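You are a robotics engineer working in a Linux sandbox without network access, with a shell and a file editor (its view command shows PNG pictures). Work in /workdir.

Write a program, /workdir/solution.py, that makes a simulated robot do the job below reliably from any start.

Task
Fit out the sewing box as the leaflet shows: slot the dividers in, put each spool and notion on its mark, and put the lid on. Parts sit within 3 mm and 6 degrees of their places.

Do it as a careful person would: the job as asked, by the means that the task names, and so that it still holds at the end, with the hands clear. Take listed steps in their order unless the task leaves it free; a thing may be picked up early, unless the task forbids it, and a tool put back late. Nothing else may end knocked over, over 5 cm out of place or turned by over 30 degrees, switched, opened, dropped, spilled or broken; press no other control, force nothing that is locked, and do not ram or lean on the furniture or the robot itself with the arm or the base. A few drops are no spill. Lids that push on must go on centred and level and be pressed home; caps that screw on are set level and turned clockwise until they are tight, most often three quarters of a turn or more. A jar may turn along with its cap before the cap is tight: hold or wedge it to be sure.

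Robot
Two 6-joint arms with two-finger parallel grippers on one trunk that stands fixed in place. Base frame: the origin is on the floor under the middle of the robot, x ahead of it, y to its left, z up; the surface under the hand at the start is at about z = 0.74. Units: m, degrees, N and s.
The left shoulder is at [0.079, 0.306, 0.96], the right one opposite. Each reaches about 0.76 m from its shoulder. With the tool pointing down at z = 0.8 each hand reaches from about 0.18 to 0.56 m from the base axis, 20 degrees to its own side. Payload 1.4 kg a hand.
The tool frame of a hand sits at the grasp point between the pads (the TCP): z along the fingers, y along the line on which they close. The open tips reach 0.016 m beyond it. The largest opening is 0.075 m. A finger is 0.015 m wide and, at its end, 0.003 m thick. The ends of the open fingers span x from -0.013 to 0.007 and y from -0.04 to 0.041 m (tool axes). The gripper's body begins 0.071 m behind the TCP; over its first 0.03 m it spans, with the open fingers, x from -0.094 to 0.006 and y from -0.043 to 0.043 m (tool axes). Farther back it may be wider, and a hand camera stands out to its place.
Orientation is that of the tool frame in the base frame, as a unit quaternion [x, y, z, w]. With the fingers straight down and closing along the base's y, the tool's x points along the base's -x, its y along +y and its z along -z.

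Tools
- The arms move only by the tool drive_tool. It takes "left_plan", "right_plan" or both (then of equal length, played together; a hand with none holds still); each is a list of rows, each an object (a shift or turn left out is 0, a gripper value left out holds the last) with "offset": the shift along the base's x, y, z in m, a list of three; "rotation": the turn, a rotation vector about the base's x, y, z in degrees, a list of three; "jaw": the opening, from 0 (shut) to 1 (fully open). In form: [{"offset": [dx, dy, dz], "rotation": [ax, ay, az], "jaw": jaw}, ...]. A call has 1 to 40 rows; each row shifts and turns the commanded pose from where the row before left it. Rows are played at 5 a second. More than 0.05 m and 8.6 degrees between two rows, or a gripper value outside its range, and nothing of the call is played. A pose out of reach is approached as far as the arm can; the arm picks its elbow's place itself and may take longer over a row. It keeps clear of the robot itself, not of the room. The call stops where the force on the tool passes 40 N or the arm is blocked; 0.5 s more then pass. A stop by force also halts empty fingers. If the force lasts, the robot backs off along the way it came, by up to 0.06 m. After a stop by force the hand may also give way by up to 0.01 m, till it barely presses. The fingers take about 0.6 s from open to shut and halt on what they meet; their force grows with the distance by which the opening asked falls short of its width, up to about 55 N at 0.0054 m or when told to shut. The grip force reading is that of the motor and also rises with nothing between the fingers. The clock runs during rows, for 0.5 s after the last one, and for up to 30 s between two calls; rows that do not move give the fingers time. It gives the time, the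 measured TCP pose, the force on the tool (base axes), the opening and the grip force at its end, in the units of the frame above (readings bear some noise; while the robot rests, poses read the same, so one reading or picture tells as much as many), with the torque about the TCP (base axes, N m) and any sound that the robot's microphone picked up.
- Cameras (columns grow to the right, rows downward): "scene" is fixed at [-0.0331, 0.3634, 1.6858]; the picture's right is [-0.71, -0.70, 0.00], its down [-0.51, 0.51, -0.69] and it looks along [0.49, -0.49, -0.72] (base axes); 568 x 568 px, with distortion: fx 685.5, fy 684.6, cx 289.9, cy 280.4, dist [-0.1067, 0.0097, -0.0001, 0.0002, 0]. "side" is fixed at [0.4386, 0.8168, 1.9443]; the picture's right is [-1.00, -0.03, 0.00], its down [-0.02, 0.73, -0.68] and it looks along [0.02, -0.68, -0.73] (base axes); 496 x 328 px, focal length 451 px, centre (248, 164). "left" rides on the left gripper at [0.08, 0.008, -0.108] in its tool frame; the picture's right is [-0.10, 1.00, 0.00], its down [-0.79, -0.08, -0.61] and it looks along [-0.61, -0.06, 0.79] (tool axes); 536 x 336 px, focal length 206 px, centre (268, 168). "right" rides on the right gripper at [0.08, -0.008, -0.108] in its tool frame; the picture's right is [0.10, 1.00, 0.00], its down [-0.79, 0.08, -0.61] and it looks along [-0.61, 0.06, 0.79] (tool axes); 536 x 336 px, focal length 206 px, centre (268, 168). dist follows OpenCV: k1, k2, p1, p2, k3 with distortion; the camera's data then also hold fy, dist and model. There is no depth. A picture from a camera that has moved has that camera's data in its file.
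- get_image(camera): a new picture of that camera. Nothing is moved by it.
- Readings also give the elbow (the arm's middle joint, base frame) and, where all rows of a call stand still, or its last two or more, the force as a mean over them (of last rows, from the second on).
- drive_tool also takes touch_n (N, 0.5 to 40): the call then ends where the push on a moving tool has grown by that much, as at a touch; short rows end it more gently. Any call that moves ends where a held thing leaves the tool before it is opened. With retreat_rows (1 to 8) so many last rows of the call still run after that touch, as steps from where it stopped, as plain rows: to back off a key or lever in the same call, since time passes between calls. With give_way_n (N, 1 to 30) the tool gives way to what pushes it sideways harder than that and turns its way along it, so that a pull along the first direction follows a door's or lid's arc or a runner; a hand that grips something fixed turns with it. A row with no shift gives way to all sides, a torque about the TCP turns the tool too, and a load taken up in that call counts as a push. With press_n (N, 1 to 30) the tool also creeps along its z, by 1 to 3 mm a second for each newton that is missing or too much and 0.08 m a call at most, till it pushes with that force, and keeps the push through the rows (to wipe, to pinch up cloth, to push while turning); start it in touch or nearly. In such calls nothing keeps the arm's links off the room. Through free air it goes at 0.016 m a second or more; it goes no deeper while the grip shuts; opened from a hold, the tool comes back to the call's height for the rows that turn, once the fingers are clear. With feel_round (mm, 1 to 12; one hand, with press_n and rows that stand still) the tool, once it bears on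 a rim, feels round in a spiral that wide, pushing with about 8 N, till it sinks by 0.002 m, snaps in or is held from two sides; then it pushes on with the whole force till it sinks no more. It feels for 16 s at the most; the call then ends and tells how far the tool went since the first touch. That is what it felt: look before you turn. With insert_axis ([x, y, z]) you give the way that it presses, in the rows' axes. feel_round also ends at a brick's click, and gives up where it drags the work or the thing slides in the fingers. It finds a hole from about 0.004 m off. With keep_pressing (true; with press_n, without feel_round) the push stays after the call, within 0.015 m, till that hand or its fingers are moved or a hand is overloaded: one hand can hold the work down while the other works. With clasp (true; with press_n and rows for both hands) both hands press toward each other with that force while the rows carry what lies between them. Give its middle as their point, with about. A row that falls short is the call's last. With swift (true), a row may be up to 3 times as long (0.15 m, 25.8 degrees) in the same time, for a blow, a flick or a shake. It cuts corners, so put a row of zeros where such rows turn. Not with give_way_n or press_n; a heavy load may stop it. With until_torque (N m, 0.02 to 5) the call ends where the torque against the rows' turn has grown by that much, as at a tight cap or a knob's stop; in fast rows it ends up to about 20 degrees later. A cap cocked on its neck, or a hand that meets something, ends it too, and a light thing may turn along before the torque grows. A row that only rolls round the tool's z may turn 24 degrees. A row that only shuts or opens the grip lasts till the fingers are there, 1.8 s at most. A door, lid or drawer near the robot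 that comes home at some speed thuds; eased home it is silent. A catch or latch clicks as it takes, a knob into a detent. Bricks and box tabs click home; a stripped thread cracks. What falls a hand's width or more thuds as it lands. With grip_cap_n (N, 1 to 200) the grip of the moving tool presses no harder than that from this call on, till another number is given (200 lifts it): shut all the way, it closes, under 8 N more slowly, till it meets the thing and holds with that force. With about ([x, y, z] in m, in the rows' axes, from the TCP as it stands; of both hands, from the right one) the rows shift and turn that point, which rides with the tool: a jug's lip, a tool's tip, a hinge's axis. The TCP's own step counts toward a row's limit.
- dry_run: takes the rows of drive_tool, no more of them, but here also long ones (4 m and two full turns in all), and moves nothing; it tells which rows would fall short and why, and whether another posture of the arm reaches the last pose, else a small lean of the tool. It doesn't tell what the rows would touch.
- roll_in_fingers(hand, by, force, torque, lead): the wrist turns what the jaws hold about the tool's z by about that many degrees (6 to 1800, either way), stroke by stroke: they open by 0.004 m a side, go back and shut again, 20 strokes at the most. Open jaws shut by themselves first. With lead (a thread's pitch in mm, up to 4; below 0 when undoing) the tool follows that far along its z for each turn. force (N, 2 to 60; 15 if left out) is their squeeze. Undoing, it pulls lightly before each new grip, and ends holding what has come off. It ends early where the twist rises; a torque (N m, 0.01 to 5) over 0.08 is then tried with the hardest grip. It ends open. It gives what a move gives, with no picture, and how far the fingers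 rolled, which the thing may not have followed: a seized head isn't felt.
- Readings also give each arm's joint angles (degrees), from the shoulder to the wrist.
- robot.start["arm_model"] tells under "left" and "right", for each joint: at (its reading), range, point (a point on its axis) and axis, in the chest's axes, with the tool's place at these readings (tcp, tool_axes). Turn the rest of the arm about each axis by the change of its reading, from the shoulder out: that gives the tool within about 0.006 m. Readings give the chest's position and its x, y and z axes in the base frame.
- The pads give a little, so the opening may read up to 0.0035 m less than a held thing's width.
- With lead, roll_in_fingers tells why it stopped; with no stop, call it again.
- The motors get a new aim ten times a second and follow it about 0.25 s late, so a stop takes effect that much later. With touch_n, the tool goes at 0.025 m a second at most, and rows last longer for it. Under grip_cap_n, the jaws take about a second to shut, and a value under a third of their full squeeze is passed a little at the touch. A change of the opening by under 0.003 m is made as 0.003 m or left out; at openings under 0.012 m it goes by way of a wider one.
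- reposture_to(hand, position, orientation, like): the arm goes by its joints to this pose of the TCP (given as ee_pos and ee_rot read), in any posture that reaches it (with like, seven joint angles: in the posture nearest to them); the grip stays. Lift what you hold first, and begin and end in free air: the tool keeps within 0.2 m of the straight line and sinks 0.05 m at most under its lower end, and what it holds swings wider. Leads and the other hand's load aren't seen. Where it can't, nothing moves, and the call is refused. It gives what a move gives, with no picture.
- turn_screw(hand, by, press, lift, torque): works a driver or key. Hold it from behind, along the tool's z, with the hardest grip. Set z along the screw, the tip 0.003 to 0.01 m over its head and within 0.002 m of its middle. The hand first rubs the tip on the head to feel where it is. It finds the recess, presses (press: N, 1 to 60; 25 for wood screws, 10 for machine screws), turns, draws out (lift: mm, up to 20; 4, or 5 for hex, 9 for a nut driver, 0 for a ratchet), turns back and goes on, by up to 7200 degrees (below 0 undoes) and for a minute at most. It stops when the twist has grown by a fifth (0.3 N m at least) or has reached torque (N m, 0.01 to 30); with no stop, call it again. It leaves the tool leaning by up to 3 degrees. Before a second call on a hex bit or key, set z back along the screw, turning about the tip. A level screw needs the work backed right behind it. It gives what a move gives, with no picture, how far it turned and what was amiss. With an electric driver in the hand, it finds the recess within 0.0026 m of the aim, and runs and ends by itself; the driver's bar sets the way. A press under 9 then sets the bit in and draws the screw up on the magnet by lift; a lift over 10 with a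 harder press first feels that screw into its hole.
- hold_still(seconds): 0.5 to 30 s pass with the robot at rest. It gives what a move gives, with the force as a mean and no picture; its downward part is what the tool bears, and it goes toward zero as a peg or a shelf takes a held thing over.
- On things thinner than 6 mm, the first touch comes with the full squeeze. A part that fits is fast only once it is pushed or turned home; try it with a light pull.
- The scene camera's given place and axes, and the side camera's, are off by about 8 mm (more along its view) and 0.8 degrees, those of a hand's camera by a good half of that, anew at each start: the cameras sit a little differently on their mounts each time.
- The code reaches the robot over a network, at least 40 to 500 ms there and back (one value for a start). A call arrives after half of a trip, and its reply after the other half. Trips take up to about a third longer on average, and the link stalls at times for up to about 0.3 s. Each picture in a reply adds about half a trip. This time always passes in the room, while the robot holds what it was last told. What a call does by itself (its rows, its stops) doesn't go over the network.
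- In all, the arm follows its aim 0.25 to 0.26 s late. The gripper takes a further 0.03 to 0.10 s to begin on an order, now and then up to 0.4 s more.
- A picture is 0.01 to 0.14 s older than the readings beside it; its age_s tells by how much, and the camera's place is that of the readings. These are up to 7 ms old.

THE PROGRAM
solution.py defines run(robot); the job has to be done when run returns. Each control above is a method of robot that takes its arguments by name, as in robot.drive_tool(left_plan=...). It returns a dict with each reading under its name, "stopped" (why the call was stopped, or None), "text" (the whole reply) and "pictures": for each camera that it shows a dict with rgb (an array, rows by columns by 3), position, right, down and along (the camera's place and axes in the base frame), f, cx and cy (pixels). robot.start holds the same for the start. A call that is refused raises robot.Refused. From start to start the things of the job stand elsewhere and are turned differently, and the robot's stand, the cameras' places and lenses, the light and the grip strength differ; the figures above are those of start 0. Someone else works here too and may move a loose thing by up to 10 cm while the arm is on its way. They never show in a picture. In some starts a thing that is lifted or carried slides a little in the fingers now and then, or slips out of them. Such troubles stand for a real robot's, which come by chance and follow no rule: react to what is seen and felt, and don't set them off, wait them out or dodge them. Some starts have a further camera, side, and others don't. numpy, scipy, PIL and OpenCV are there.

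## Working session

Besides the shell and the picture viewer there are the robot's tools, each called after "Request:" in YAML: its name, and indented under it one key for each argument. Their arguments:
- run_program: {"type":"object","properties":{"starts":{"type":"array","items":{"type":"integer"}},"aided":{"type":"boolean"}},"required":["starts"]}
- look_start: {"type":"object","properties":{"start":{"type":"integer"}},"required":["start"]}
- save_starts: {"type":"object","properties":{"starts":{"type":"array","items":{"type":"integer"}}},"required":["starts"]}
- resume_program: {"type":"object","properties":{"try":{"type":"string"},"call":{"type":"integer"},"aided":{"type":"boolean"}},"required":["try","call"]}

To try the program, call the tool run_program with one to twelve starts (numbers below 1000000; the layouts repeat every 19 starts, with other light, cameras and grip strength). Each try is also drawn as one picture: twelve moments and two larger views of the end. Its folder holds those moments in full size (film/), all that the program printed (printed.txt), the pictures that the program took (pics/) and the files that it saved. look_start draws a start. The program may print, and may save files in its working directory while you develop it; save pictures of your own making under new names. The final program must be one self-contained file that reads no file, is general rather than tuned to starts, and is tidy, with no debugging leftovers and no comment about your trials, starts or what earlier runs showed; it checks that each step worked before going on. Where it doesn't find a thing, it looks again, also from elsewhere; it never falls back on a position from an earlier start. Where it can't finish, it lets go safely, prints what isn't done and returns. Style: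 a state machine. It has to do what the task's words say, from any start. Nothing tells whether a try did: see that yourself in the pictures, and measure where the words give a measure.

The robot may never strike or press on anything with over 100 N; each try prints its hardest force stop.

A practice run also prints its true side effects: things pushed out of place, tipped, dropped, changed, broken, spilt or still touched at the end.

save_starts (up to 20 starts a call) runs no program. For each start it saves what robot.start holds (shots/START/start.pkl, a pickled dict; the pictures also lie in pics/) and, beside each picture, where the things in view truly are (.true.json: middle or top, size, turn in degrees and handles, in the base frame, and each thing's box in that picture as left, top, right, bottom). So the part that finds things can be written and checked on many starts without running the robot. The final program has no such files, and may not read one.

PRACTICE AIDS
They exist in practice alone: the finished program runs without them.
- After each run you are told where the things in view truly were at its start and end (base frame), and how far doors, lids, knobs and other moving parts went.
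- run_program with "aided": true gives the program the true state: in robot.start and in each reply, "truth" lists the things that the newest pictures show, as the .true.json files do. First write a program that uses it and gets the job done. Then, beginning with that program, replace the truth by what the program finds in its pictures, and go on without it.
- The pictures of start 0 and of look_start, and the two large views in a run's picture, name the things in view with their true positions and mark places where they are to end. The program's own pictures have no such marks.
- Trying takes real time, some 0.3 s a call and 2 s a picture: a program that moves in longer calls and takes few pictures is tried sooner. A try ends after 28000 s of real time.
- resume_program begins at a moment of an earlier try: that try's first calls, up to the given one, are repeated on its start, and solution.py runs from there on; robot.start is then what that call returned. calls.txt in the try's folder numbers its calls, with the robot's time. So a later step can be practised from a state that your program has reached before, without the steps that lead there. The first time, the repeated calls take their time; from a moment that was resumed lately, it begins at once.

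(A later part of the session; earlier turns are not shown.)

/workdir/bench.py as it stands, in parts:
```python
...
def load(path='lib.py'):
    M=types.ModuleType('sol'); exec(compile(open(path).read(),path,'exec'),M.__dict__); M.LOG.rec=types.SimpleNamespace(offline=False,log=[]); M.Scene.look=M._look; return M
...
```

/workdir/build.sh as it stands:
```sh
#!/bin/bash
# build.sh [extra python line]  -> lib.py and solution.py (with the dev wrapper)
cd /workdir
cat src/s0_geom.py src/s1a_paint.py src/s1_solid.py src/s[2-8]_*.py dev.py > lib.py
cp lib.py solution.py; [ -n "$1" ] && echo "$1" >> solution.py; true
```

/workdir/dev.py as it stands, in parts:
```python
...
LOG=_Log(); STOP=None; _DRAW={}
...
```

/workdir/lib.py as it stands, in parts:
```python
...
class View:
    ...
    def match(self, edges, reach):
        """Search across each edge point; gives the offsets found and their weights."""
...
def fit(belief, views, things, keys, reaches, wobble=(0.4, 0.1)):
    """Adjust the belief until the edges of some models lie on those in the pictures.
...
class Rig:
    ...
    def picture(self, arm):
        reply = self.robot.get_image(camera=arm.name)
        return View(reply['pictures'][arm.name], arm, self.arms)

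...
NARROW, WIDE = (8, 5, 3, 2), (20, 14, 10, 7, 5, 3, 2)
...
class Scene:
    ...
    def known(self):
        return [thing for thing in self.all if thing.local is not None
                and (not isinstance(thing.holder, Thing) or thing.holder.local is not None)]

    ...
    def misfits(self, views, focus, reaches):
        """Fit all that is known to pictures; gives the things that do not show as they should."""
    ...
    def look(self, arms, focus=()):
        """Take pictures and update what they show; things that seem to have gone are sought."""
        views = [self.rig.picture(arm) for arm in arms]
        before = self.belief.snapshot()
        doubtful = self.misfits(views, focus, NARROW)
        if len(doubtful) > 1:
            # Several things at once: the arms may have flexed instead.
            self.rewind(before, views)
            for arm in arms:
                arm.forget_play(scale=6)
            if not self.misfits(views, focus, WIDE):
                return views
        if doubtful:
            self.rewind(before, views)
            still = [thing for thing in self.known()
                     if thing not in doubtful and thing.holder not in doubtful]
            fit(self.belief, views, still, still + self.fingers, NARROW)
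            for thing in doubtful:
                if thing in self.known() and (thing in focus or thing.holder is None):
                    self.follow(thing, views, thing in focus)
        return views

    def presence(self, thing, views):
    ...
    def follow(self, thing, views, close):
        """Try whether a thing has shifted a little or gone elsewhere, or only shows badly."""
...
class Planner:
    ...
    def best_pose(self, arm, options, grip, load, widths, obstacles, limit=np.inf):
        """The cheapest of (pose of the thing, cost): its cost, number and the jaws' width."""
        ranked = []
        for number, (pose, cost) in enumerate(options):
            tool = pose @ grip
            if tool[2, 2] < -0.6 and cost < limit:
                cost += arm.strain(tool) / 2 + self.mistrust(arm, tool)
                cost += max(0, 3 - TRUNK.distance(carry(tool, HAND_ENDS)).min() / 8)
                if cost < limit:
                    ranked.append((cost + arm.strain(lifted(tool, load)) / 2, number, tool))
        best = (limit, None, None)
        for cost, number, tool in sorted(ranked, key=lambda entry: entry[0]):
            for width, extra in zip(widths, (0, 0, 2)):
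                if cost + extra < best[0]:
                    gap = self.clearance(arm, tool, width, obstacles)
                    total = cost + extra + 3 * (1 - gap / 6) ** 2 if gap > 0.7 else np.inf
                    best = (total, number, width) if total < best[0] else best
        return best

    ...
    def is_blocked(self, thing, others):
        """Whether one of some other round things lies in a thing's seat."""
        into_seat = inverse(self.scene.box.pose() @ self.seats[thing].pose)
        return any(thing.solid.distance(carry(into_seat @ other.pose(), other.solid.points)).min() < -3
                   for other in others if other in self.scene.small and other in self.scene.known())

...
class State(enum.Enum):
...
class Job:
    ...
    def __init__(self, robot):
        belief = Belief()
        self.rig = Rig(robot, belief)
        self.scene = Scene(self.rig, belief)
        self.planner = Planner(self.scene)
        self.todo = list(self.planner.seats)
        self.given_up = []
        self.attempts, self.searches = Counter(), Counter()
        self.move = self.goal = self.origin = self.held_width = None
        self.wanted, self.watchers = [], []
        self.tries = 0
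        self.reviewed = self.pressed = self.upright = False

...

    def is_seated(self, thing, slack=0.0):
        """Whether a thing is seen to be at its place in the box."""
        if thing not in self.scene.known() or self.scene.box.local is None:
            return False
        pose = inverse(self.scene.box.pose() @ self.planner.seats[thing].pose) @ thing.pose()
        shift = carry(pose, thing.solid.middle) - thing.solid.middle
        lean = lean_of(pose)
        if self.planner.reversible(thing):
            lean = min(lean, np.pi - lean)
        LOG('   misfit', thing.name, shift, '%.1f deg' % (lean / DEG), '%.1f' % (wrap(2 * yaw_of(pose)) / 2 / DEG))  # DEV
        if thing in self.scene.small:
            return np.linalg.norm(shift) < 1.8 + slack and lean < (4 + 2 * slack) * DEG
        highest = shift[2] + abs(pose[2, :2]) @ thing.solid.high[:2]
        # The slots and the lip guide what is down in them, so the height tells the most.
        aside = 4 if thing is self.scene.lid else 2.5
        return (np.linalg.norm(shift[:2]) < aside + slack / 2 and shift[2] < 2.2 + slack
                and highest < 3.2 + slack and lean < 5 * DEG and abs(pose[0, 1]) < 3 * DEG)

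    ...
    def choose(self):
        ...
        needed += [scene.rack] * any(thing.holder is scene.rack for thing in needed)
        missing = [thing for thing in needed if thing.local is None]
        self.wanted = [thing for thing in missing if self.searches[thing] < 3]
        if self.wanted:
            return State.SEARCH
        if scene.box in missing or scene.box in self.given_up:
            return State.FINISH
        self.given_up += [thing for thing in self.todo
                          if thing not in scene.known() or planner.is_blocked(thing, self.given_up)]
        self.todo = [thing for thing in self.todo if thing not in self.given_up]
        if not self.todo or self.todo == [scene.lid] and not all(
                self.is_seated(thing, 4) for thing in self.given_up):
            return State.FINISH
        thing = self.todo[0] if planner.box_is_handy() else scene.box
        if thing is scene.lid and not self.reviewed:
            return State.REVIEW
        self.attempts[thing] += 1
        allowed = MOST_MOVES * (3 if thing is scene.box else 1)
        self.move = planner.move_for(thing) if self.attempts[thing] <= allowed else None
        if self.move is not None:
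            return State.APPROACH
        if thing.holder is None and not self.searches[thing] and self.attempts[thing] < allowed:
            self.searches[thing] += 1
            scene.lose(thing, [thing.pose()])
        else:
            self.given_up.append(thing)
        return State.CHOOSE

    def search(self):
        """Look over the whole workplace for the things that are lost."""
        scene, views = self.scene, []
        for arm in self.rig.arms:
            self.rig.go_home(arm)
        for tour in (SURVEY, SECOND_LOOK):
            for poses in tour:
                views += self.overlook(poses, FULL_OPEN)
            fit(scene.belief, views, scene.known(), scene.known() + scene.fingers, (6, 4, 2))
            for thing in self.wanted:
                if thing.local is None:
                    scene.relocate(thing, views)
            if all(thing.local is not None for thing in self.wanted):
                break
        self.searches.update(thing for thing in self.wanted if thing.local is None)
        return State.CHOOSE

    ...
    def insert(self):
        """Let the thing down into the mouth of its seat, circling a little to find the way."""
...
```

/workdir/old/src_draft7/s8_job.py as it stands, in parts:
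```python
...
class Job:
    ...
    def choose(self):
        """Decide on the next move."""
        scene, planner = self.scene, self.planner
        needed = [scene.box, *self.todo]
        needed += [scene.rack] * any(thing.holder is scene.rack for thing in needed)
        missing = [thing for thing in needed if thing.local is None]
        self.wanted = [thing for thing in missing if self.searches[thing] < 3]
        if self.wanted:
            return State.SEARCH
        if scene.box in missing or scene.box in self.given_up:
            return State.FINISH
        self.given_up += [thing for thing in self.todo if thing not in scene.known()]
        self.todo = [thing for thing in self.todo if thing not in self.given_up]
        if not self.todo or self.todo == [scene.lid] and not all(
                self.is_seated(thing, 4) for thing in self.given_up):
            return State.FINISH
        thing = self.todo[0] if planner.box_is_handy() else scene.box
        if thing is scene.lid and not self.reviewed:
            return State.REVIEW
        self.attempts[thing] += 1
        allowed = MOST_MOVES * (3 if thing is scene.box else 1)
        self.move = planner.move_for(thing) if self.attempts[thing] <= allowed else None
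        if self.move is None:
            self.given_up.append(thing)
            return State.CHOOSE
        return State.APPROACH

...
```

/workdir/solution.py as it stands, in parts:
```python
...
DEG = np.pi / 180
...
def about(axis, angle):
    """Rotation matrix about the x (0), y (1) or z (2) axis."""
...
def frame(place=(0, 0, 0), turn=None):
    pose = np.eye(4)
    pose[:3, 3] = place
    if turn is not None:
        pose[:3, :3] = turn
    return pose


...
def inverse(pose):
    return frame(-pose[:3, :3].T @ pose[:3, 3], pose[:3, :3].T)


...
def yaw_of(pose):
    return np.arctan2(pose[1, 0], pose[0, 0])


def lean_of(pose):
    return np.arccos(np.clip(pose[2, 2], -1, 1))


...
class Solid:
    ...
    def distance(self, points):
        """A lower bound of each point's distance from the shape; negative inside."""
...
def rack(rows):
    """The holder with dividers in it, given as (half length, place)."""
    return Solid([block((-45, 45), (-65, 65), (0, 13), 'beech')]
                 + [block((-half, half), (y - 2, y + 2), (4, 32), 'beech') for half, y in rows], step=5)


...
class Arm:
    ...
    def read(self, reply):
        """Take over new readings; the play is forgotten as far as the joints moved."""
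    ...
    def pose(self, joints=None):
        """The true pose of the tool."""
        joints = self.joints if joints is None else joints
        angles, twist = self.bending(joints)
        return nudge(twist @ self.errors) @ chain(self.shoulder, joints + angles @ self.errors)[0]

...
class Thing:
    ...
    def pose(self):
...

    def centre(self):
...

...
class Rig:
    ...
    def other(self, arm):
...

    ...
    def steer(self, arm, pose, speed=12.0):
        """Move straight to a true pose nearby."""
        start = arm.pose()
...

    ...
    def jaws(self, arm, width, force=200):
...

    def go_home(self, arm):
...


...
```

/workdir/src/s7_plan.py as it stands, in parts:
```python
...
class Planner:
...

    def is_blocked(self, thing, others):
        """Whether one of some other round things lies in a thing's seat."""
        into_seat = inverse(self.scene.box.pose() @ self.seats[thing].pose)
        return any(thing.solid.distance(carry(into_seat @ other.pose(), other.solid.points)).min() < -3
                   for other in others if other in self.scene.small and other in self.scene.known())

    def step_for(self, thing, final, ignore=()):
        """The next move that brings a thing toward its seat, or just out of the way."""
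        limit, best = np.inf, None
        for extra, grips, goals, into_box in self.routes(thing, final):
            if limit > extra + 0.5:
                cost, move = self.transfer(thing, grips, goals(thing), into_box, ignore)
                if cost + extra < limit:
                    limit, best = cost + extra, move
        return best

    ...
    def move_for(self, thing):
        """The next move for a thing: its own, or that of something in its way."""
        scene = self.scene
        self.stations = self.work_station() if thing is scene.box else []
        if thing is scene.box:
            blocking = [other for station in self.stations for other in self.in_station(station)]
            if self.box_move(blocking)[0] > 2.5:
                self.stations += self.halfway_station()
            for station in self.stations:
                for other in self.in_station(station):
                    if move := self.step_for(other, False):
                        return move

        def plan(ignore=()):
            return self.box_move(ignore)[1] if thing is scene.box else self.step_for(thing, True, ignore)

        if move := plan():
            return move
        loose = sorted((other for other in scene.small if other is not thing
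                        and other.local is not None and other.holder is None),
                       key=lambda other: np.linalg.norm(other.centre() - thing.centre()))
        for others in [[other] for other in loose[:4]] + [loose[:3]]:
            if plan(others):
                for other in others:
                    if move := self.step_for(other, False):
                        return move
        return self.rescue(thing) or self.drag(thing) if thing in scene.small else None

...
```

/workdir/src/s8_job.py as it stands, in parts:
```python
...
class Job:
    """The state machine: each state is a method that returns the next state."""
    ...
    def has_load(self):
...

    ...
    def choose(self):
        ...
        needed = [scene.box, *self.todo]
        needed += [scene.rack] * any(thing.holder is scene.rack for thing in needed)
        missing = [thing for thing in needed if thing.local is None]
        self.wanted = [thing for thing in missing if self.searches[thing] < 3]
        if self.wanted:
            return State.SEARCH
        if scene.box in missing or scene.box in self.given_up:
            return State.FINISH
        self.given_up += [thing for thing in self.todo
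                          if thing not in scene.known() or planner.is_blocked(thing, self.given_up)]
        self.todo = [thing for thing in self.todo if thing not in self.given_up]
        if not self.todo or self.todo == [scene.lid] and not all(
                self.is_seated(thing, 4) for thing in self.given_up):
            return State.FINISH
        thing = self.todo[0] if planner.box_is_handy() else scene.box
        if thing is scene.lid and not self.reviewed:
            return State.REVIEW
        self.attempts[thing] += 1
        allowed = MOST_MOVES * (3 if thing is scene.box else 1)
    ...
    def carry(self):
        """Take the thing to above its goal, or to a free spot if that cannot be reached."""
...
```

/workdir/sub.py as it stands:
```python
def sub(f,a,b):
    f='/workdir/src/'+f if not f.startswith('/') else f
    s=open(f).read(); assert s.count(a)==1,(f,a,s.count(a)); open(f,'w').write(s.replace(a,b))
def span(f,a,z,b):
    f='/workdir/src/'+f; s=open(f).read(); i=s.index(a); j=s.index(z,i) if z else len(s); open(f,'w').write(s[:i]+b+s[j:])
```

```bash
cd /workdir; python - <<'E'
import glob,json,numpy as np
run='runs/035_start237'
F=sorted(glob.glob(run+'/pics/*.json'),key=lambda f:int(f.split('/')[-1].split('_')[0]))
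for f in F:
    n=int(f.split('/')[-1].split('_')[0])
    if 135<n<330:
        d=json.load(open(f)); print(f.split('/')[-1][:5]+'(%.0f,%.0f,%.0f)'%tuple(1000*np.array(d['position'])),end=' ')
E
echo; sed -n '120,300p' runs/035_start237/calls.txt | awk '{printf "%s:%d%s ",$1,$2,substr($4,1,1)}'
```

```text
142_l(426,151,912) 144_l(428,153,882) 146_l(428,153,872) 154_l(469,150,897) 156_l(469,154,861) 158_l(474,154,849) 166_l(406,153,872) 168_l(406,152,842) 170_l(414,154,829) 177_l(406,159,880) 181_l(314,170,866) 182_r(528,-184,851) 185_l(312,176,846) 186_r(528,-184,851) 189_l(313,174,833) 190_r(528,-184,851) 192_l(311,174,836) 193_r(528,-183,851) 196_l(312,174,815) 197_r(528,-183,851) 203_l(314,174,864) 204_r(528,-183,851) 208_l(503,193,896) 210_l(504,195,859) 212_l(512,196,848) 219_l(504,192,890) 222_l(506,195,865) 224_l(512,195,847) 231_l(505,193,890) 233_l(504,196,861) 236_l(512,196,848) 243_l(469,196,913) 245_l(468,194,881) 249_l(524,175,889) 251_l(526,177,852) 253_l(527,177,833) 260_l(530,177,889) 269_l(210,65,1044) 270_r(207,-385,1046) 272_l(333,81,992) 273_r(316,-414,982) 276_l(311,71,976) 277_r(345,-425,996) 279_l(322,289,991) 280_r(342,-158,995) 282_l(303,386,985) 283_r(314,-117,986) 285_l(208,321,1046) 286_r(208,-138,1047) 291_l(208,64,1044) 292_r(206,-385,1046) 294_l(333,82,993) 295_r(315,-414,982) 297_l(310,72,975) 298_r(343,-426,995) 300_l(322,289,992) 301_r(343,-158,995) 303_l(303,386,985) 304_r(315,-117,986) 307_l(209,321,1044) 308_r(208,-138,1047) 312_l(503,243,893) 314_l(495,218,860) 316_l(496,218,837) 320_l(494,218,897) 324_l(224,-52,888) 325_r(282,-337,850) 
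120:266d 121:266g 122:267d 123:269d 124:271d 125:272d 126:274d 127:276d 128:276g 129:279d 130:279g 131:281d 132:281g 133:283d 134:284d 135:286d 136:288d 137:289d 138:294d 139:294g 140:296d 141:296g 142:298d 143:298g 144:300d 145:302d 146:303d 147:305d 148:307d 149:309d 150:309g 151:315d 152:322d 153:322g 154:322g 155:324d 156:326d 157:326g 158:326g 159:335d 160:335g 161:335g 162:344d 163:344g 164:344g 165:346d 166:348d 167:348g 168:348g 169:350d 170:353d 171:355d 172:356d 173:356g 174:356g 175:364d 176:372d 177:372g 178:375d 179:375g 180:377d 181:377g 182:379d 183:380d 184:382d 185:384d 186:386d 187:390d 188:390g 189:393d 190:393g 191:396d 192:396g 193:398d 194:399d 195:401d 196:403d 197:405d 198:410d 199:410g 200:413d 201:413g 202:415d 203:415g 204:417d 205:418d 206:420d 207:421d 208:424d 209:429d 210:429g 211:432d 212:432g 213:435d 214:440d 215:440g 216:444d 217:444g 218:447d 219:447g 220:448d 221:449d 222:451d 223:453d 224:455d 225:458d 226:458g 227:460d 228:461d 229:463d 230:464d 231:473d 232:476d 233:481d 234:481g 235:481g 236:485d 237:485g 238:485g 239:489d 240:490g 241:490g 242:494d 243:494g 244:494g 245:499d 246:499g 247:499g 248:503d 249:503g 250:503g 251:532d 252:536d 253:541d 254:541g 255:541g 256:545d 257:545g 258:545g 259:549d 260:549g 261:549g 262:554d 263:554g 264:554g 265:558d 266:558g 267:559g 268:563d 269:563g 270:563g 271:593d 272:601d 273:601g 274:604d 275:604g 276:606d 277:606g 278:608d 279:610d 280:612d 281:612g 282:620d 283:626d 284:626g 285:626g 286:634d 287:635d 288:636d 289:638d 290:638g 291:638g 292:640d 293:641d 294:643d 295:644d 296:644g 297:644g 298:646d 299:648d 300:649d 
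```

```bash
cd /workdir; python - <<'E'
import glob,cv2,numpy as np
run='runs/035_start237'; T=[]
for n in ('212_left','219_left','224_left','236_left','243_left','245_left','249_left','253_left','260_left','279_left','282_left','312_left'):
    im=cv2.imread(f'{run}/pics/{n}.png'); cv2.putText(im,n,(4,16),0,.55,(0,0,255),2); T.append(im)
cv2.imwrite('v/a.png',np.vstack([np.hstack(T[i:i+3]) for i in range(0,12,3)]))
E
```

```text
(no output)
```

View /workdir/v/a.png

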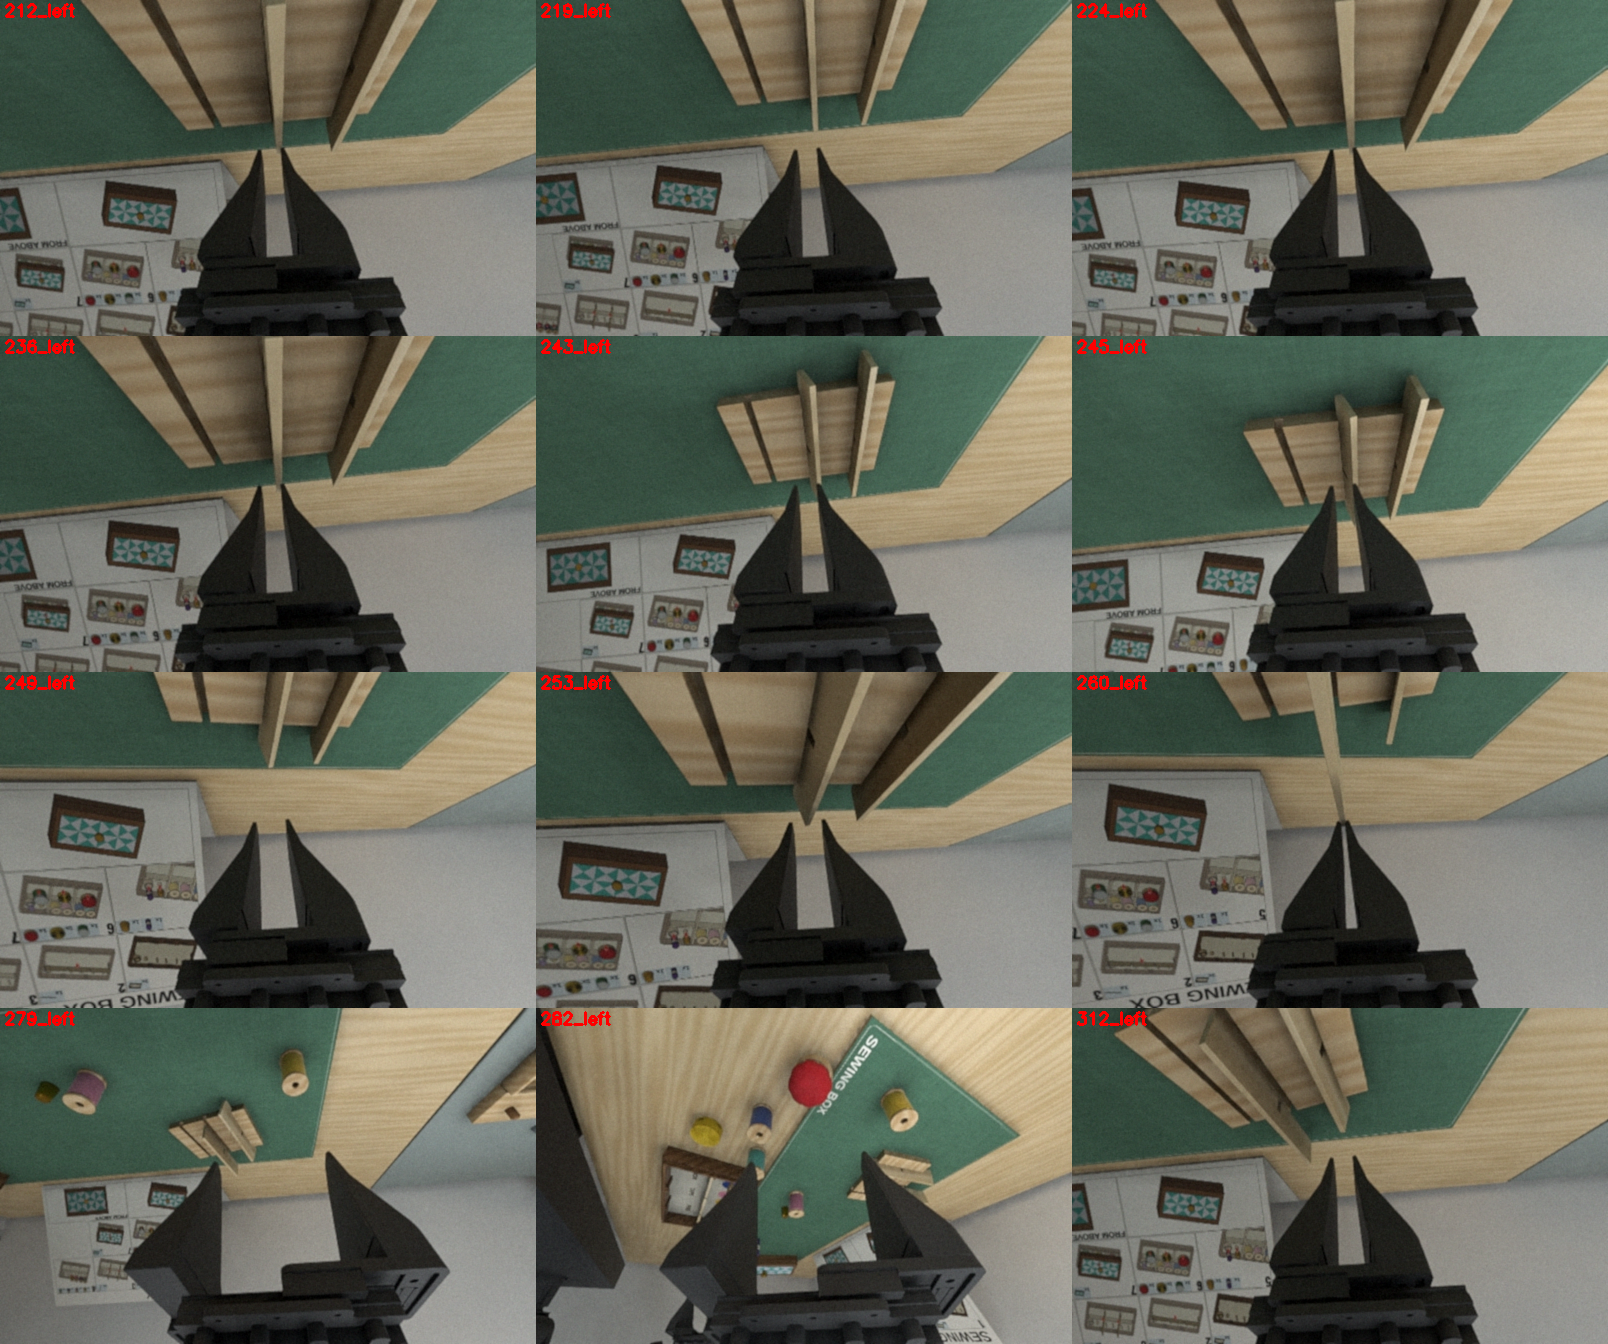

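```bash
cd /workdir; python brief.py 036_start237 | cut -c1-200; grep -A14 "plan first short" runs/036_start237/log.txt | grep -v "look \[" | head -30 | cut -c1-160; cat calls.py; sed -n '/^class Rig/,/^# ----/p' lib.py | grep -n "def steer" -A32
```

```text
== 036_start237
V
 pin t~ measu~ 
62 blue spool: AGCSffff<teal spool 0.82 [367.3 199.7 762.5]>CSfRk
 box~ long first secon 
210 yellow spool: A
   plan first short divider final 1.53 ('left', 13, array([31.2,  0. , 29.3]), 28)
[142 t=288] APPROACH first short divider
[150 t=311] GRASP first short divider
   grasp miss [ 0.3 -0.6  0.2]
   width 3.1 4 50.9
[154 t=317] CARRY first short divider
   watcher [ -26.  -292.2  101.8]
[156 t=333] LINE_UP first short divider
   seen [ 1.5  0.6 53.1  1.5  1.  53.9] [1.3 0.  0.1]
   centred [ 0.   0.5 31.3  0.   0.5 31. ]
import sys,pickle,numpy as np
from scipy.spatial.transform import Rotation as Ro
L=pickle.load(open(f'runs/{sys.argv[1]}/rec.pkl','rb')); np.set_printoptions(precision=1,suppress=True)
for i in range(int(sys.argv[2]),min(int(sys.argv[3]),len(L))):
    n,k,r=L[i]
    if n=='get_image': print(i,'pic',k['camera']); continue
    out=[]
    for a in('left','right'):
        if a+'_plan' in k or '-b' in sys.argv:
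            T=Ro.from_quat(r[a+'_ee_rot']).as_matrix()
            out.append(f"{a[0]} {len(k.get(a+'_plan',[]))} {1000*np.array(r[a+'_ee_pos'])} h{np.degrees(np.arctan2(-T[0,1],T[1,1])):.0f} t{np.degrees(np.arcsin(np.clip(-T[2,0],-1,1))):.0f} w{1000*r[a+'_grip_width']:.1f} F{np.array(r[a+'_force'])}")
    print(i,'t%.0f'%r['t'],*out,{x:y for x,y in k.items() if 'plan' not in x} or '',r['stopped'] or '')
85:    def steer(self, arm, pose, speed=12.0):
86-        """Move straight to a true pose nearby."""
87-        start = arm.pose()
88-        return self.glide(arm, eased(lambda s: between(start, pose, s), speed))
89-
90-    def relax(self, arm):
91-        """Stop pressing: bring the command back to where the tool is."""
92-        start, end = arm.aim, chain(arm.shoulder, arm.joints)[0]
93-        arm.sag = np.zeros(6)
94-        return self.play({arm: eased(lambda s: between(start, end, s), 12)}, rest=1)
95-
96-    def jaws(self, arm, width, force=200):
97-        return self.play({arm: []}, {arm: width}, rest=4 if width else 6, grip_cap_n=force)
98-
99-    def go_home(self, arm):
100-        if np.linalg.norm(arm.pose()[:3, 3] - arm.home[:3, 3]) > 40:
101-            self.travel({arm: arm.home})
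102-
103-
104-# ------------------------------------------------------------------- scene
```

```bash
cd /workdir; python calls.py 036_start237 143 155 | cut -c1-140; sed -n '/^class Rig/,/^# ----/p' lib.py | sed -n '1,84p'; sed -n '/def route/,/def play/p' lib.py | head -5;  sed -n '100,152p' runs/035_start237/calls.txt | awk '{printf "%s:%s%s ",$1,$2,substr($4,1,1)}'
```

```text
143 t297 r 40 [ 281.3 -376.2  947. ] h-0 t7 w75.1 F[0.7 0.3 0.9]  
144 t298 r 1 [ 281.2 -376.2  947. ] h-0 t7 w75.1 F[-0.3 -0.2  0.2]  
145 t306 l 38 [621.8 196.4 837.9] h3 t28 w13.3 F[-1.5  0.4 -0.7]  
146 pic left
147 t309 l 10 [621.7 201.1 801.8] h4 t28 w13.3 F[ 0.4 -1.   0.7]  
148 pic left
149 t311 l 5 [622.1 200.3 779. ] h3 t27 w13.3 F[-0.2 -0.6 -0.8]  
150 pic left
151 t313 l 6 [622.7 200.1 779.3] h3 t28 w3.1 F[ 1.2 -0.1  0.9] {'grip_cap_n': 200} 
152 t316 l 9 [621.4 200.2 808.4] h3 t28 w3.1 F[ 0.2  0.4 -0.3]  
153 t317 l 7 [620.1 201.1 842.8] h3 t28 w3.1 F[0.4 0.  0.3]  
154 pic left
class Rig:
    """The robot: its two arms, their cameras and the plain ways to move them."""

    def __init__(self, robot, belief):
        self.robot = robot
        self.arms = [Arm(name, belief, robot.start) for name in ('left', 'right')]
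        self.left, self.right = self.arms

    def other(self, arm):
        return self.left if arm is self.right else self.right

    def picture(self, arm):
        reply = self.robot.get_image(camera=arm.name)
        return View(reply['pictures'][arm.name], arm, self.arms)

    def play(self, paths, widths=None, rest=4, **options):
        """Drive arms through commanded poses and let them rest; false if stopped."""
        paths = {arm: in_rows(arm, path) for arm, path in paths.items()}
        length = max(map(len, paths.values())) + rest
        for first in range(0, length, 40):
            plans, aims = {}, {arm: arm.aim for arm in paths}
            for arm, path in paths.items():
                rows = plans[arm.name + '_plan'] = []
                for k in range(first, min(first + 40, length)):
                    last = aims[arm]
                    aims[arm] = pose = path[k] if k < len(path) else last
                    rows.append({'offset': ((pose[:3, 3] - last[:3, 3]) / 1000).tolist(),
                                 'rotation': (rotvec(pose[:3, :3] @ last[:3, :3].T) / DEG).tolist()})
                if widths and arm in widths:
                    rows[0]['jaw'] = float(np.clip(widths[arm] / FULL_OPEN, 0, 1))
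            try:
                reply = self.robot.drive_tool(**plans, **options)
            except self.robot.Refused:
                return False
            self.reply = reply  # DEV
            stopped = reply['stopped'] or 'out of reach' in reply['text']
            for arm in self.arms:
                arm.read(reply)
            for arm in paths:
                arm.aim = arm.pose_read(reply) if stopped else aims[arm]
            if stopped:
                return False
        return True

    def travel(self, goals, widths=None, speed=ROW_SHIFT):
        """Take arms up, over everything and down to true poses."""
        paths = {arm: self.route(arm, pose, speed) for arm, pose in goals.items()}
        for arm in goals:
            arm.sag = arm.sag * (arm.held is not None)
        return None not in paths.values() and self.play(paths, widths)

    @staticmethod
    def route(arm, pose, speed):
        load = None if arm.held is None else carry(arm.held.local, arm.held.solid.points)
        here = arm.pose()
        ends = [arm.joints_for(p) for p in (lifted(here, load), lifted(pose, load), pose)]
        if any(joints is None for joints in ends[1:]):
            return None
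        first, last, goal = ends
        first = arm.joints if first is None else first

        def over(share):
            joints = first + share * (last - first)
            true = arm.pose(joints)
            return raised(chain(arm.shoulder, joints)[0], lifted(true, load)[2, 3] - true[2, 3])

        goal = chain(arm.shoulder, goal)[0]
        return (eased(lambda s: between(arm.aim, over(0), s), speed / 1.5) + eased(over, speed)
                + eased(lambda s: between(over(1), goal, s), speed / 1.5))

    def glide(self, arm, poses):
        """Follow true poses closely, leading each joint by its friction and its sag."""
        path, last, lead = [], arm.joints, 0
        for pose in poses:
            joints = arm.joints_for(pose)
            if joints is None:
                return False
            lead, last = np.clip(lead + 1.5 * (joints - last), -FRICTION, FRICTION), joints
            path.append(chain(arm.shoulder, joints + lead + arm.sag)[0])
        if not self.play({arm: path}, rest=3):
            return False
        arm.sag = arm.sag + 0.35 * np.clip(last - arm.joints, -DEG, DEG)
        return True

    def route(arm, pose, speed):
        load = None if arm.held is None else carry(arm.held.local, arm.held.solid.points)
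        here = arm.pose()
        ends = [arm.joints_for(p) for p in (lifted(here, load), lifted(pose, load), pose)]
        if any(joints is None for joints in ends[1:]):
100:205.0d 101:206.7d 102:206.8g 103:215.6d 104:215.6g 105:221.4d 106:221.5g 107:224.9d 108:224.9g 109:227.1d 110:229.1d 111:231.0d 112:232.8d 113:236.9d 114:245.7d 115:254.3d 116:261.4d 117:261.5g 118:263.7d 119:263.8g 120:266.0d 121:266.0g 122:267.8d 123:269.4d 124:271.0d 125:272.8d 126:274.5d 127:276.8d 128:276.9g 129:279.2d 130:279.3g 131:281.4d 132:281.5g 133:283.3d 134:284.8d 135:286.4d 136:288.2d 137:289.9d 138:294.4d 139:294.5g 140:296.6d 141:296.7g 142:298.9d 143:298.9g 144:300.7d 145:302.1d 146:303.4d 147:305.4d 148:307.8d 149:309.3d 150:309.4g 151:315.0d 152:322.0d 
```

```bash
cd /workdir; cat runs/034_*/log.txt | grep "^   plan" | grep -v "None\|regrip" | sed -E "s/   plan (.*) (final|spot) .*\('(left|right)', ([0-9.]+|np.float64\([0-9.]+\)),.*/\1 \4/" | sed -E 's/(first|second) short/short/; s/(yellow|pink|blue|teal) spool/spool/' | sort | uniq -c; cat runs/03[14]_*/log.txt | awk '/^\[[0-9]+ t=/{th=$4" "$5} /grasp miss/{gsub(/[\[\]]/," "); m=sqrt($3*$3+$4*$4+$5*$5); if(m>2.5) print th,$3,$4,$5}'
```

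```text
     44 box 24
      7 lid 32.4
      3 lid 39.4
      2 long divider 13
      8 long divider 20
     15 measuring tape 54
     12 needle case 32.4
     14 pin tin 55
      1 pin tin np.float64(55.0)
      1 pincushion 55
     11 pincushion 62
     21 short divider 13
      1 short divider 20
      1 spool 37.8
     55 spool 44.8
      3 spool np.float64(44.6)
     18 thimble 32
      2 thimble np.float64(34.4)
      1 thimble np.float64(39.3)
```

```bash
cd /workdir; export OMP_NUM_THREADS=1 OPENBLAS_NUM_THREADS=1; cat > /tmp/e.py <<'E'
import sys; sys.path.insert(0,'/workdir')
from sub import *
sub('s7_plan.py',"zip(widths, (0, 0, 2))","zip(widths, (0, 0.15, 2))")
sub('s6_scene.py','''        """Take pictures and update what they show; things that seem to have gone are sought."""
        views = [self.rig.picture(arm) for arm in arms]
        before''','''        """Take pictures and update what they show."""
        views = [self.rig.picture(arm) for arm in arms]
        self.update(views, arms, focus)
        return views

    def update(self, views, arms, focus):
        """Fit all that is known to some arms' pictures; things that seem to have gone are sought."""
        before''')
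sub('s6_scene.py','''            if not self.misfits(views, focus, WIDE):
                return views
''','''            if not self.misfits(views, focus, WIDE):
                return
''')
sub('s6_scene.py','''                    self.follow(thing, views, thing in focus)
        return views
''','''                    self.follow(thing, views, thing in focus)
''')
sub('s8_job.py','''            fit(scene.belief, views, scene.known(), scene.known() + scene.fingers, (6, 4, 2))
''','''            # What has fallen may have knocked the box or the rack aside.
            scene.update(views, self.rig.arms, (scene.box, scene.rack))
''')
sub('s8_job.py','''        else:
            self.given_up.append(thing)
        return State.CHOOSE
''','''        else:
            self.put_off(thing)
        return State.CHOOSE
''')
sub('s8_job.py','''    def is_seated(self, thing, slack=0.0):''','''    def put_off(self, thing):
        """Leave a thing until the others of its kind are in the box; the second time, for good."""
        kinds = self.scene.dividers[1:], self.scene.small
        peers = [other for kind in kinds for other in self.todo[1:] if thing in kind and other in kind]
        if peers and thing not in self.postponed:
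            self.postponed.append(thing)
            self.todo.insert(self.todo.index(peers[-1]), self.todo.pop(0))
            del self.attempts[thing], self.searches[thing]
        else:
            self.given_up.append(thing)

    def is_seated(self, thing, slack=0.0):''')
sub('s8_job.py',"        self.given_up = []\n","        self.postponed, self.given_up = [], []\n")
sub('s8_job.py',"planner.is_blocked(thing, self.given_up)]","planner.is_blocked(thing, self.given_up)]")
E
python /tmp/e.py; grep -n "def fit" -A62 lib.py | head -90
```

```text
825:def fit(belief, views, things, keys, reaches, wobble=(0.4, 0.1)):
826-    """Adjust the belief until the edges of some models lie on those in the pictures.
827-
828-    `keys` are things, or (arm, number) for fingers; the search across the
829-    edges narrows through `reaches` (pixels).  Gives per key how many edge
830-    points should be in view and which share of them is found in place.
831-    """
832-    size = len(belief.cov)
833-    prior = block_diag(np.linalg.inv(belief.cov), *[np.linalg.inv(spread(*wobble))] * len(views))
834-    total = np.r_[np.zeros(size), np.concatenate([view.wobble for view in views])]
835-    for reach in reaches:
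836-        matches = []
837-        for view in views:
838-            view.stage(things)
839-            if view.cast is None or reach > 10:
840-                view.balance()
841-            matches.append({})
842-            for key in keys:
843-                edges = view.edges(key)
844-                if len(edges['index']):
845-                    offset, edges['weight'] = view.match(edges, reach)
846-                    edges['found'] = edges['pixel'] + offset[:, None] * edges['across']
847-                    matches[-1][key] = edges
848-        for _ in range(3):
849-            info, pull = prior.copy(), prior @ total
850-            for number, (view, matched) in enumerate(zip(views, matches)):
851-                view.stage(things)
852-                moves = {arm: np.pad(arm.tool_twists(joints), ((0, 0), (0, 6 * len(views))))
853-                         for arm, (joints, _) in view.postures.items()}
854-                camera = moves[view.arm].copy()
855-                camera[:, view.arm.mount_slot] = twists(view.pose)
856-                camera[:, size + 6 * number:size + 6 * number + 6] = twists(view.pose)
857-                for key, edges in matched.items():
858-                    pose = view.placed[key][1]
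859-                    move, link = -camera, key[0] if isinstance(key, tuple) else key
860-                    while isinstance(link, Thing):
861-                        move[:, link.slot] = twists(view.pose_of(link))
862-                        link = link.holder
863-                    move += moves.get(link, 0)
864-                    points = carry(pose, edges['local'])
865-                    seen, across = carry(inverse(view.pose), points), edges['across']
866-                    edges['miss'] = ((view.project(points) - edges['found']) * across).sum(1)
867-                    slope = np.c_[across, -(across * seen[:, :2]).sum(1) / seen[:, 2]]
868-                    slope = (slope * view.focal / seen[:, 2:]) @ view.pose[:3, :3].T
869-                    slope = np.c_[slope, np.cross(points, slope)]
870-                    weight = edges['weight'] * edges['share'] / (0.3 + 0.25 * reach) ** 2 \
871-                        / (1 + (edges['miss'] / (0.3 + 0.3 * reach)) ** 2) ** 2
872-                    info += move.T @ (slope.T * weight @ slope) @ move
873-                    pull += move.T @ (slope.T @ (weight * edges['miss']))
874-            step = -np.linalg.solve(info, pull)
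875-            total += step
876-            belief.correct(step)
877-            for view, shake in zip(views, total[size:].reshape(-1, 6)):
878-                view.wobble = shake.copy()
879-    cov = np.linalg.inv(info)[:size, :size]
880-    belief.cov = (cov + cov.T) / 2
881-    quality = {}
882-    for key in keys:
883-        sets = [matched[key] for matched in matches if key in matched]
884-        count = sum(edges['share'].sum() for edges in sets)
885-        good = sum(edges['share'] @ ((edges['weight'] > 0) & (abs(edges['miss']) < 0.8))
886-                   for edges in sets)
887-        quality[key] = (count, good / max(count, 1e-9))
```

```bash
cd /workdir; export OMP_NUM_THREADS=1 OPENBLAS_NUM_THREADS=1; cat > /tmp/e.py <<'E'
import sys; sys.path.insert(0,'/workdir')
from sub import *
span('s7_plan.py','''    def is_blocked(self, thing, others):''','''    def step_for''','''    def in_seat(self, thing):
        """The other round things that lie where a thing is to go."""
        into_seat = inverse(self.scene.box.pose() @ self.seats[thing].pose)
        return [other for other in self.scene.known() if other in self.scene.small and other is not thing
                and thing.solid.distance(carry(into_seat @ other.pose(), other.solid.points)).min() < -3]

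''')
sub('s7_plan.py','''                    if move := self.step_for(other, False):
                        return move

        def plan(''','''                    if move := self.step_for(other, False):
                        return move
        elif thing is not scene.lid and (blocking := self.in_seat(thing)):
            return self.step_for(blocking[0], False)

        def plan(''')
sub('s8_job.py','''        self.given_up += [thing for thing in self.todo
                          if thing not in scene.known() or planner.is_blocked(thing, self.given_up)]
''','''        self.given_up += [thing for thing in self.todo if thing not in scene.known()]
''')
E
python /tmp/e.py; python - <<'E'
s=open('/workdir/dev.py').read(); print('Scene.look' in s)
E
cat > hook_rack.py <<'E'
_N=Counter(); _carry=Job.carry; _R=[]
def _dropping(s):
    th,arm=s.move[:2]
    if not _R: _R.append(np.random.default_rng(int(s.scene.box.pose()[1,3]*1000)%9973))
    R=_R[0]
    if th in s.scene.dividers and not _N[th.name]:
        _N[th.name]+=1; s.rig.go_home(s.rig.other(arm))
        p=np.array([-R.uniform(0,45),R.uniform(-30,30),R.uniform(-25,0)]); t=arm.pose()
        s.rig.steer(arm,frame(t[:3,3]+p,about(2,R.uniform(-12,12)*DEG)@about(0,R.normal(0,3)*DEG)@t[:3,:3])); LOG('   FORCED DROP',th.name,p)
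        if s.has_load(): s.rig.jaws(arm,arm.width+8); s.rig.jaws(arm,0)
        return State.DROPPED
    return _carry(s)
Job.carry=_dropping
def STOP(job,st):
    if st is State.CHOOSE and job.todo and job.scene.box.local is not None:
        th=job.todo[0]
        if th in job.scene.dividers and _N[th.name] and th.local is not None:
            T={}
            for n,k,r in LOG.rec.log[-20:]: 
                if r.get('truth'): T.update({t['name']+str(np.round(t['centre'],2)):t for t in r['truth'] if 'divider' in t['name']})
            LOG('   TRUTH',[(t['name'][:9],(np.array(t['centre'])*1000).round().tolist(),t['yaw'],t['tilt']) for t in T.values() if t['centre'][0]>.37 or t['tilt']>5],'believed',th.centre(),round(yaw_of(th.pose())/DEG),round(lean_of(th.pose())/DEG),'rack',job.scene.rack.local is not None and (job.scene.rack.centre(),round(yaw_of(job.scene.rack.pose())/DEG)))
    return len(LOG.rec.log)>650 or not any(d in job.todo for d in job.scene.dividers)
E
./build.sh "$(cat hook_rack.py)"; python -c "import ast;ast.parse(open('solution.py').read())"
```

```text
True
```

Request:
run_program:
  starts: [237,230,231]
  aided: true

```text
start 237: the program ran to its end; ended at 695 s after 348 calls; force stops 0; side effects: none; picture: runs/037_start237/film.png
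truly, at the start (base frame, m): sewing box middle [0.588, -0.028, 0.766], turned -90.0 degrees; long divider middle [0.588, 0.16, 0.766], turned 0.0 degrees; short divider middle [0.588, 0.202, 0.766], turned 0.0 degrees; short divider middle [0.588, 0.244, 0.766], turned 0.0 degrees; teal wooden spool middle [0.362, 0.144, 0.762], turned 100.0 degrees; blue wooden spool middle [0.393, 0.036, 0.77], turned -57.0 degrees; pink wooden spool middle [0.471, 0.072, 0.77], turned -28.0 degrees; yellow wooden spool middle [0.476, 0.321, 0.77], turned 168.0 degrees; brass thimble middle [0.475, 0.011, 0.76], turned 158.0 degrees; needle case middle [0.482, -0.192, 0.771], turned -113.0 degrees; red pincushion middle [0.37, 0.297, 0.765], turned 54.0 degrees; rolled measuring tape middle [0.273, 0.082, 0.749], turned 141.0 degrees; safety pin tin middle [0.363, -0.061, 0.761], turned 118.0 degrees; sewing box lid middle [0.581, -0.389, 0.776], turned 20.0 degrees; green project board middle [0.548, -0.028, 0.744], turned -90.0 degrees; caddy middle [0.46, 0.756, 0.771], turned -90.0 degrees
truly, at the end (base frame, m): sewing box middle [0.307, -0.014, 0.758], turned -90.0 degrees; long divider middle [0.307, -0.014, 0.76], turned -90.0 degrees; short divider middle [0.307, 0.021, 0.76], turned 0.0 degrees; short divider middle [0.307, -0.05, 0.76], turned 0.0 degrees; teal wooden spool middle [0.362, 0.144, 0.762], turned 100.0 degrees; blue wooden spool middle [0.341, 0.22, 0.762], turned -56.0 degrees; pink wooden spool middle [0.471, 0.072, 0.77], turned -28.0 degrees; yellow wooden spool middle [0.476, 0.321, 0.77], turned 168.0 degrees; brass thimble middle [0.475, 0.011, 0.76], turned 158.0 degrees; needle case middle [0.482, -0.192, 0.771], turned -113.0 degrees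; red pincushion middle [0.37, 0.297, 0.765], turned 54.0 degrees; rolled measuring tape middle [0.284, 0.16, 0.749], turned 127.0 degrees; safety pin tin middle [0.362, -0.199, 0.762], turned 114.0 degrees; sewing box lid middle [0.581, -0.389, 0.776], turned 20.0 degrees; green project board middle [0.548, -0.028, 0.744], turned -90.0 degrees; divider holder middle [0.588, 0.201, 0.754], turned -90.0 degrees
The long divider slipped out of the fingers.
The first short divider slipped out of the fingers.
The second short divider slipped out of the fingers.

start 230: the program ran to its end; ended at 943 s after 399 calls; force stops 0; side effects: none; picture: runs/037_start230/film.png
truly, at the start (base frame, m): sewing box middle [0.588, -0.128, 0.766], turned -90.0 degrees; long divider middle [0.588, 0.06, 0.766], turned 0.0 degrees; short divider middle [0.588, 0.102, 0.766], turned 0.0 degrees; short divider middle [0.588, 0.144, 0.766], turned 0.0 degrees; teal wooden spool middle [0.329, -0.16, 0.762], turned 108.0 degrees; blue wooden spool middle [0.344, 0.256, 0.762], turned 148.0 degrees; pink wooden spool middle [0.481, 0.259, 0.77], turned 69.0 degrees; yellow wooden spool middle [0.484, -0.106, 0.77], turned -110.0 degrees; brass thimble middle [0.456, -0.339, 0.76], turned -2.0 degrees; needle case middle [0.486, 0.105, 0.771], turned -145.0 degrees; red pincushion middle [0.414, 0.157, 0.769], turned 30.0 degrees; rolled measuring tape middle [0.389, -0.162, 0.757], turned 152.0 degrees; safety pin tin middle [0.407, -0.342, 0.769], turned -118.0 degrees; sewing box lid middle [0.626, -0.499, 0.775], turned -175.0 degrees; green project board middle [0.548, -0.128, 0.744], turned -90.0 degrees; divider holder middle [0.588, 0.102, 0.754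], turned -90.0 degrees
truly, at the end (base frame, m): sewing box middle [0.307, -0.001, 0.758], turned -91.0 degrees; long divider middle [0.307, -0.001, 0.76], turned -91.0 degrees; short divider middle [0.307, 0.034, 0.76], turned -1.0 degrees; short divider middle [0.307, -0.037, 0.76], turned -1.0 degrees; teal wooden spool middle [0.329, -0.16, 0.762], turned 108.0 degrees; blue wooden spool middle [0.344, 0.256, 0.762], turned 148.0 degrees; pink wooden spool middle [0.481, 0.259, 0.77], turned 69.0 degrees; yellow wooden spool middle [0.476, -0.108, 0.77], turned -121.0 degrees; brass thimble middle [0.456, -0.339, 0.76], turned -2.0 degrees; needle case middle [0.483, 0.105, 0.771], turned -143.0 degrees; red pincushion middle [0.414, 0.157, 0.769], turned 30.0 degrees; rolled measuring tape middle [0.389, -0.162, 0.757], turned 152.0 degrees; safety pin tin middle [0.407, -0.342, 0.769], turned -118.0 degrees; sewing box lid middle [0.626, -0.499, 0.775], turned -175.0 degrees; divider holder middle [0.589, 0.105, 0.754], turned -89.0 degrees; green project board middle [0.548, -0.128, 0.744], turned -90.0 degrees
The long divider slipped out of the fingers.
The first short divider slipped out of the fingers.
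The second short divider slipped out of the fingers.

start 231: the program ran to its end; ended at 720 s after 316 calls; force stops 0; side effects: none; picture: runs/037_start231/film.png
truly, at the start (base frame, m): sewing box middle [0.638, -0.228, 0.766], turned -90.0 degrees; long divider middle [0.638, -0.04, 0.766], turned 0.0 degrees; short divider middle [0.638, 0.002, 0.766], turned 0.0 degrees; short divider middle [0.638, 0.044, 0.766], turned 0.0 degrees; teal wooden spool middle [0.465, -0.265, 0.77], turned 31.0 degrees; blue wooden spool middle [0.386, -0.237, 0.762], turned 41.0 degrees; pink wooden spool middle [0.416, 0.159, 0.754], turned 92.0 degrees; yellow wooden spool middle [0.407, 0.099, 0.754], turned -86.0 degrees; brass thimble middle [0.384, -0.328, 0.752], turned -94.0 degrees; needle case middle [0.388, -0.293, 0.763], turned 162.0 degrees; red pincushion middle [0.453, -0.068, 0.769], turned 127.0 degrees; rolled measuring tape middle [0.427, -0.463, 0.754], turned -22.0 degrees; safety pin tin middle [0.474, -0.386, 0.769], turned 89.0 degrees; sewing box lid middle [0.651, -0.607, 0.776], turned 135.0 degrees; green project board middle [0.598, -0.228, 0.744], turned -90.0 degrees; caddy middle [0.51, 0.556, 0.771], turned -90.0 degrees
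truly, at the end (base frame, m): sewing box middle [0.328, 0.0, 0.758], turned -90.0 degrees; long divider middle [0.327, 0.0, 0.76], turned 90.0 degrees; short divider middle [0.327, 0.036, 0.76], turned 0.0 degrees; short divider middle [0.328, -0.036, 0.76], turned 0.0 degrees; teal wooden spool middle [0.465, -0.265, 0.77], turned 31.0 degrees; blue wooden spool middle [0.386, -0.237, 0.762], turned 41.0 degrees; pink wooden spool middle [0.416, 0.159, 0.754], turned 92.0 degrees; yellow wooden spool middle [0.327, 0.176, 0.762], turned -90.0 degrees; needle case middle [0.388, -0.293, 0.763], turned 162.0 degrees; red pincushion middle [0.453, -0.068, 0.769], turned 127.0 degrees; rolled measuring tape middle [0.427, -0.463, 0.754], turned -22.0 degrees; safety pin tin middle [0.474, -0.386, 0.769], turned 89.0 degrees; sewing box lid middle [0.651, -0.607, 0.776], turned 135.0 degrees; green project board middle [0.598, -0.228, 0.744], turned -90.0 degrees; divider holder middle [0.639, 0.002, 0.754], turned -90.0 degrees
The long divider slipped out of the fingers.
The first short divider slipped out of the fingers.
The second short divider slipped out of the fingers.
```

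```bash
cd /workdir; cat > bdiv.py <<'E'
import sys,re
short=dict(APPROACH='A',GRASP='G',CARRY='C',SET_DOWN='S',LINE_UP='u',INSERT='I',EASE_IN='E',LOWER='L',RELEASE='R',CHECK='k',CHOOSE='|',DROPPED='D',HAND_OVER='H',REGRIP='r')
for run in sys.argv[1:]:
    print('==',run); on=False; cur=''
    for l in open(f'runs/{run}/log.txt'):
        l=re.sub(r' +',' ',l.strip()).replace('[ ','[')
        if l.startswith('FORCED'): on=True; print(cur); cur=l[12:18]+' '; name=l[12:].split(' [')[0]; first=True
        elif not on: continue
        elif m:=re.match(r'\[(\d+) t=(\d+)\] (\w+) ?(.*)',l):
            if m[3]=='APPROACH': cur+=m[1]+('' if m[4]==name else '('+m[4][:5]+')')
            cur+=short.get(m[3],m[3])
        elif l.startswith('TRUTH') and (first or '-v' in sys.argv):
            first=False; a,b=l[6:].split(' believed '); T=eval(a)
            cur+=' T'+';'.join('%d,%d,%d y%d t%d'%(*t[1],t[2],t[3]) for t in T if t[0]!='divider h' and (t[3]>3 or t[1][2]!=766))+' B'+b.split(' rack')[0]+' '
        elif l.startswith('plan') and 'inf' in l: cur+='x'
        elif l.startswith('relocate'): cur+='<'+l[9:].split(' [')[0]+'>'
        elif l.startswith('follow'): cur+='f'
        elif l.startswith('!!'): cur+='!'
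        elif 'Error' in l: cur+=l
    print(cur)
E
python bdiv.py 037_start237 037_start230 037_start231 | cut -c1-500
```

```text
== 037_start237

long d D|SEARCH| T551,155,775 y9 t0 B[554.7 154.7 775.2] 9 0 145AGCuILRk|179(first)AGC
first  D|SEARCH| T B[588.5 182.1 763.3] -12 89 218AGCHCuILRk|267(secon)AGC
second D|SEARCH| T560,250,775 y-4 t0 B[563.9 248.9 774.9] 176 1 306AGCuILRk|
== 037_start230

long d D|SEARCH| T581,86,775 y1 t0 B[582.1 89.1 775.1] 1 1 76AGCuILRk|x113(first)AGC
first  D|SEARCH| T588,147,766 y1 t15 B[559.2 113.8 763.9] -162 90 x151AGCSfRk|x172AGCSRk|x194AGCSRk|x215AGCSRk|237AGCHCSrGCuILRk|309(secon)AGC
second D|SEARCH| T578,152,763 y9 t90 B[579.2 155.6 763.3] 10 90 347AfGCHCuILRk|
== 037_start231

long d D|SEARCH| T622,-36,763 y1 t90 B[624. -35.2 762.6] 1 90 97AGCHCuILRk|x148(first)AGC
first  D|SEARCH| T624,-16,763 y-10 t90 B[625.4 -13.8 762.8] -10 90 184AGCHCuILRk|x235(secon)AGC
second D|SEARCH| T626,58,775 y-9 t0 B[626.7 60.2 775.4] 172 0 271AGCuILRk|
```

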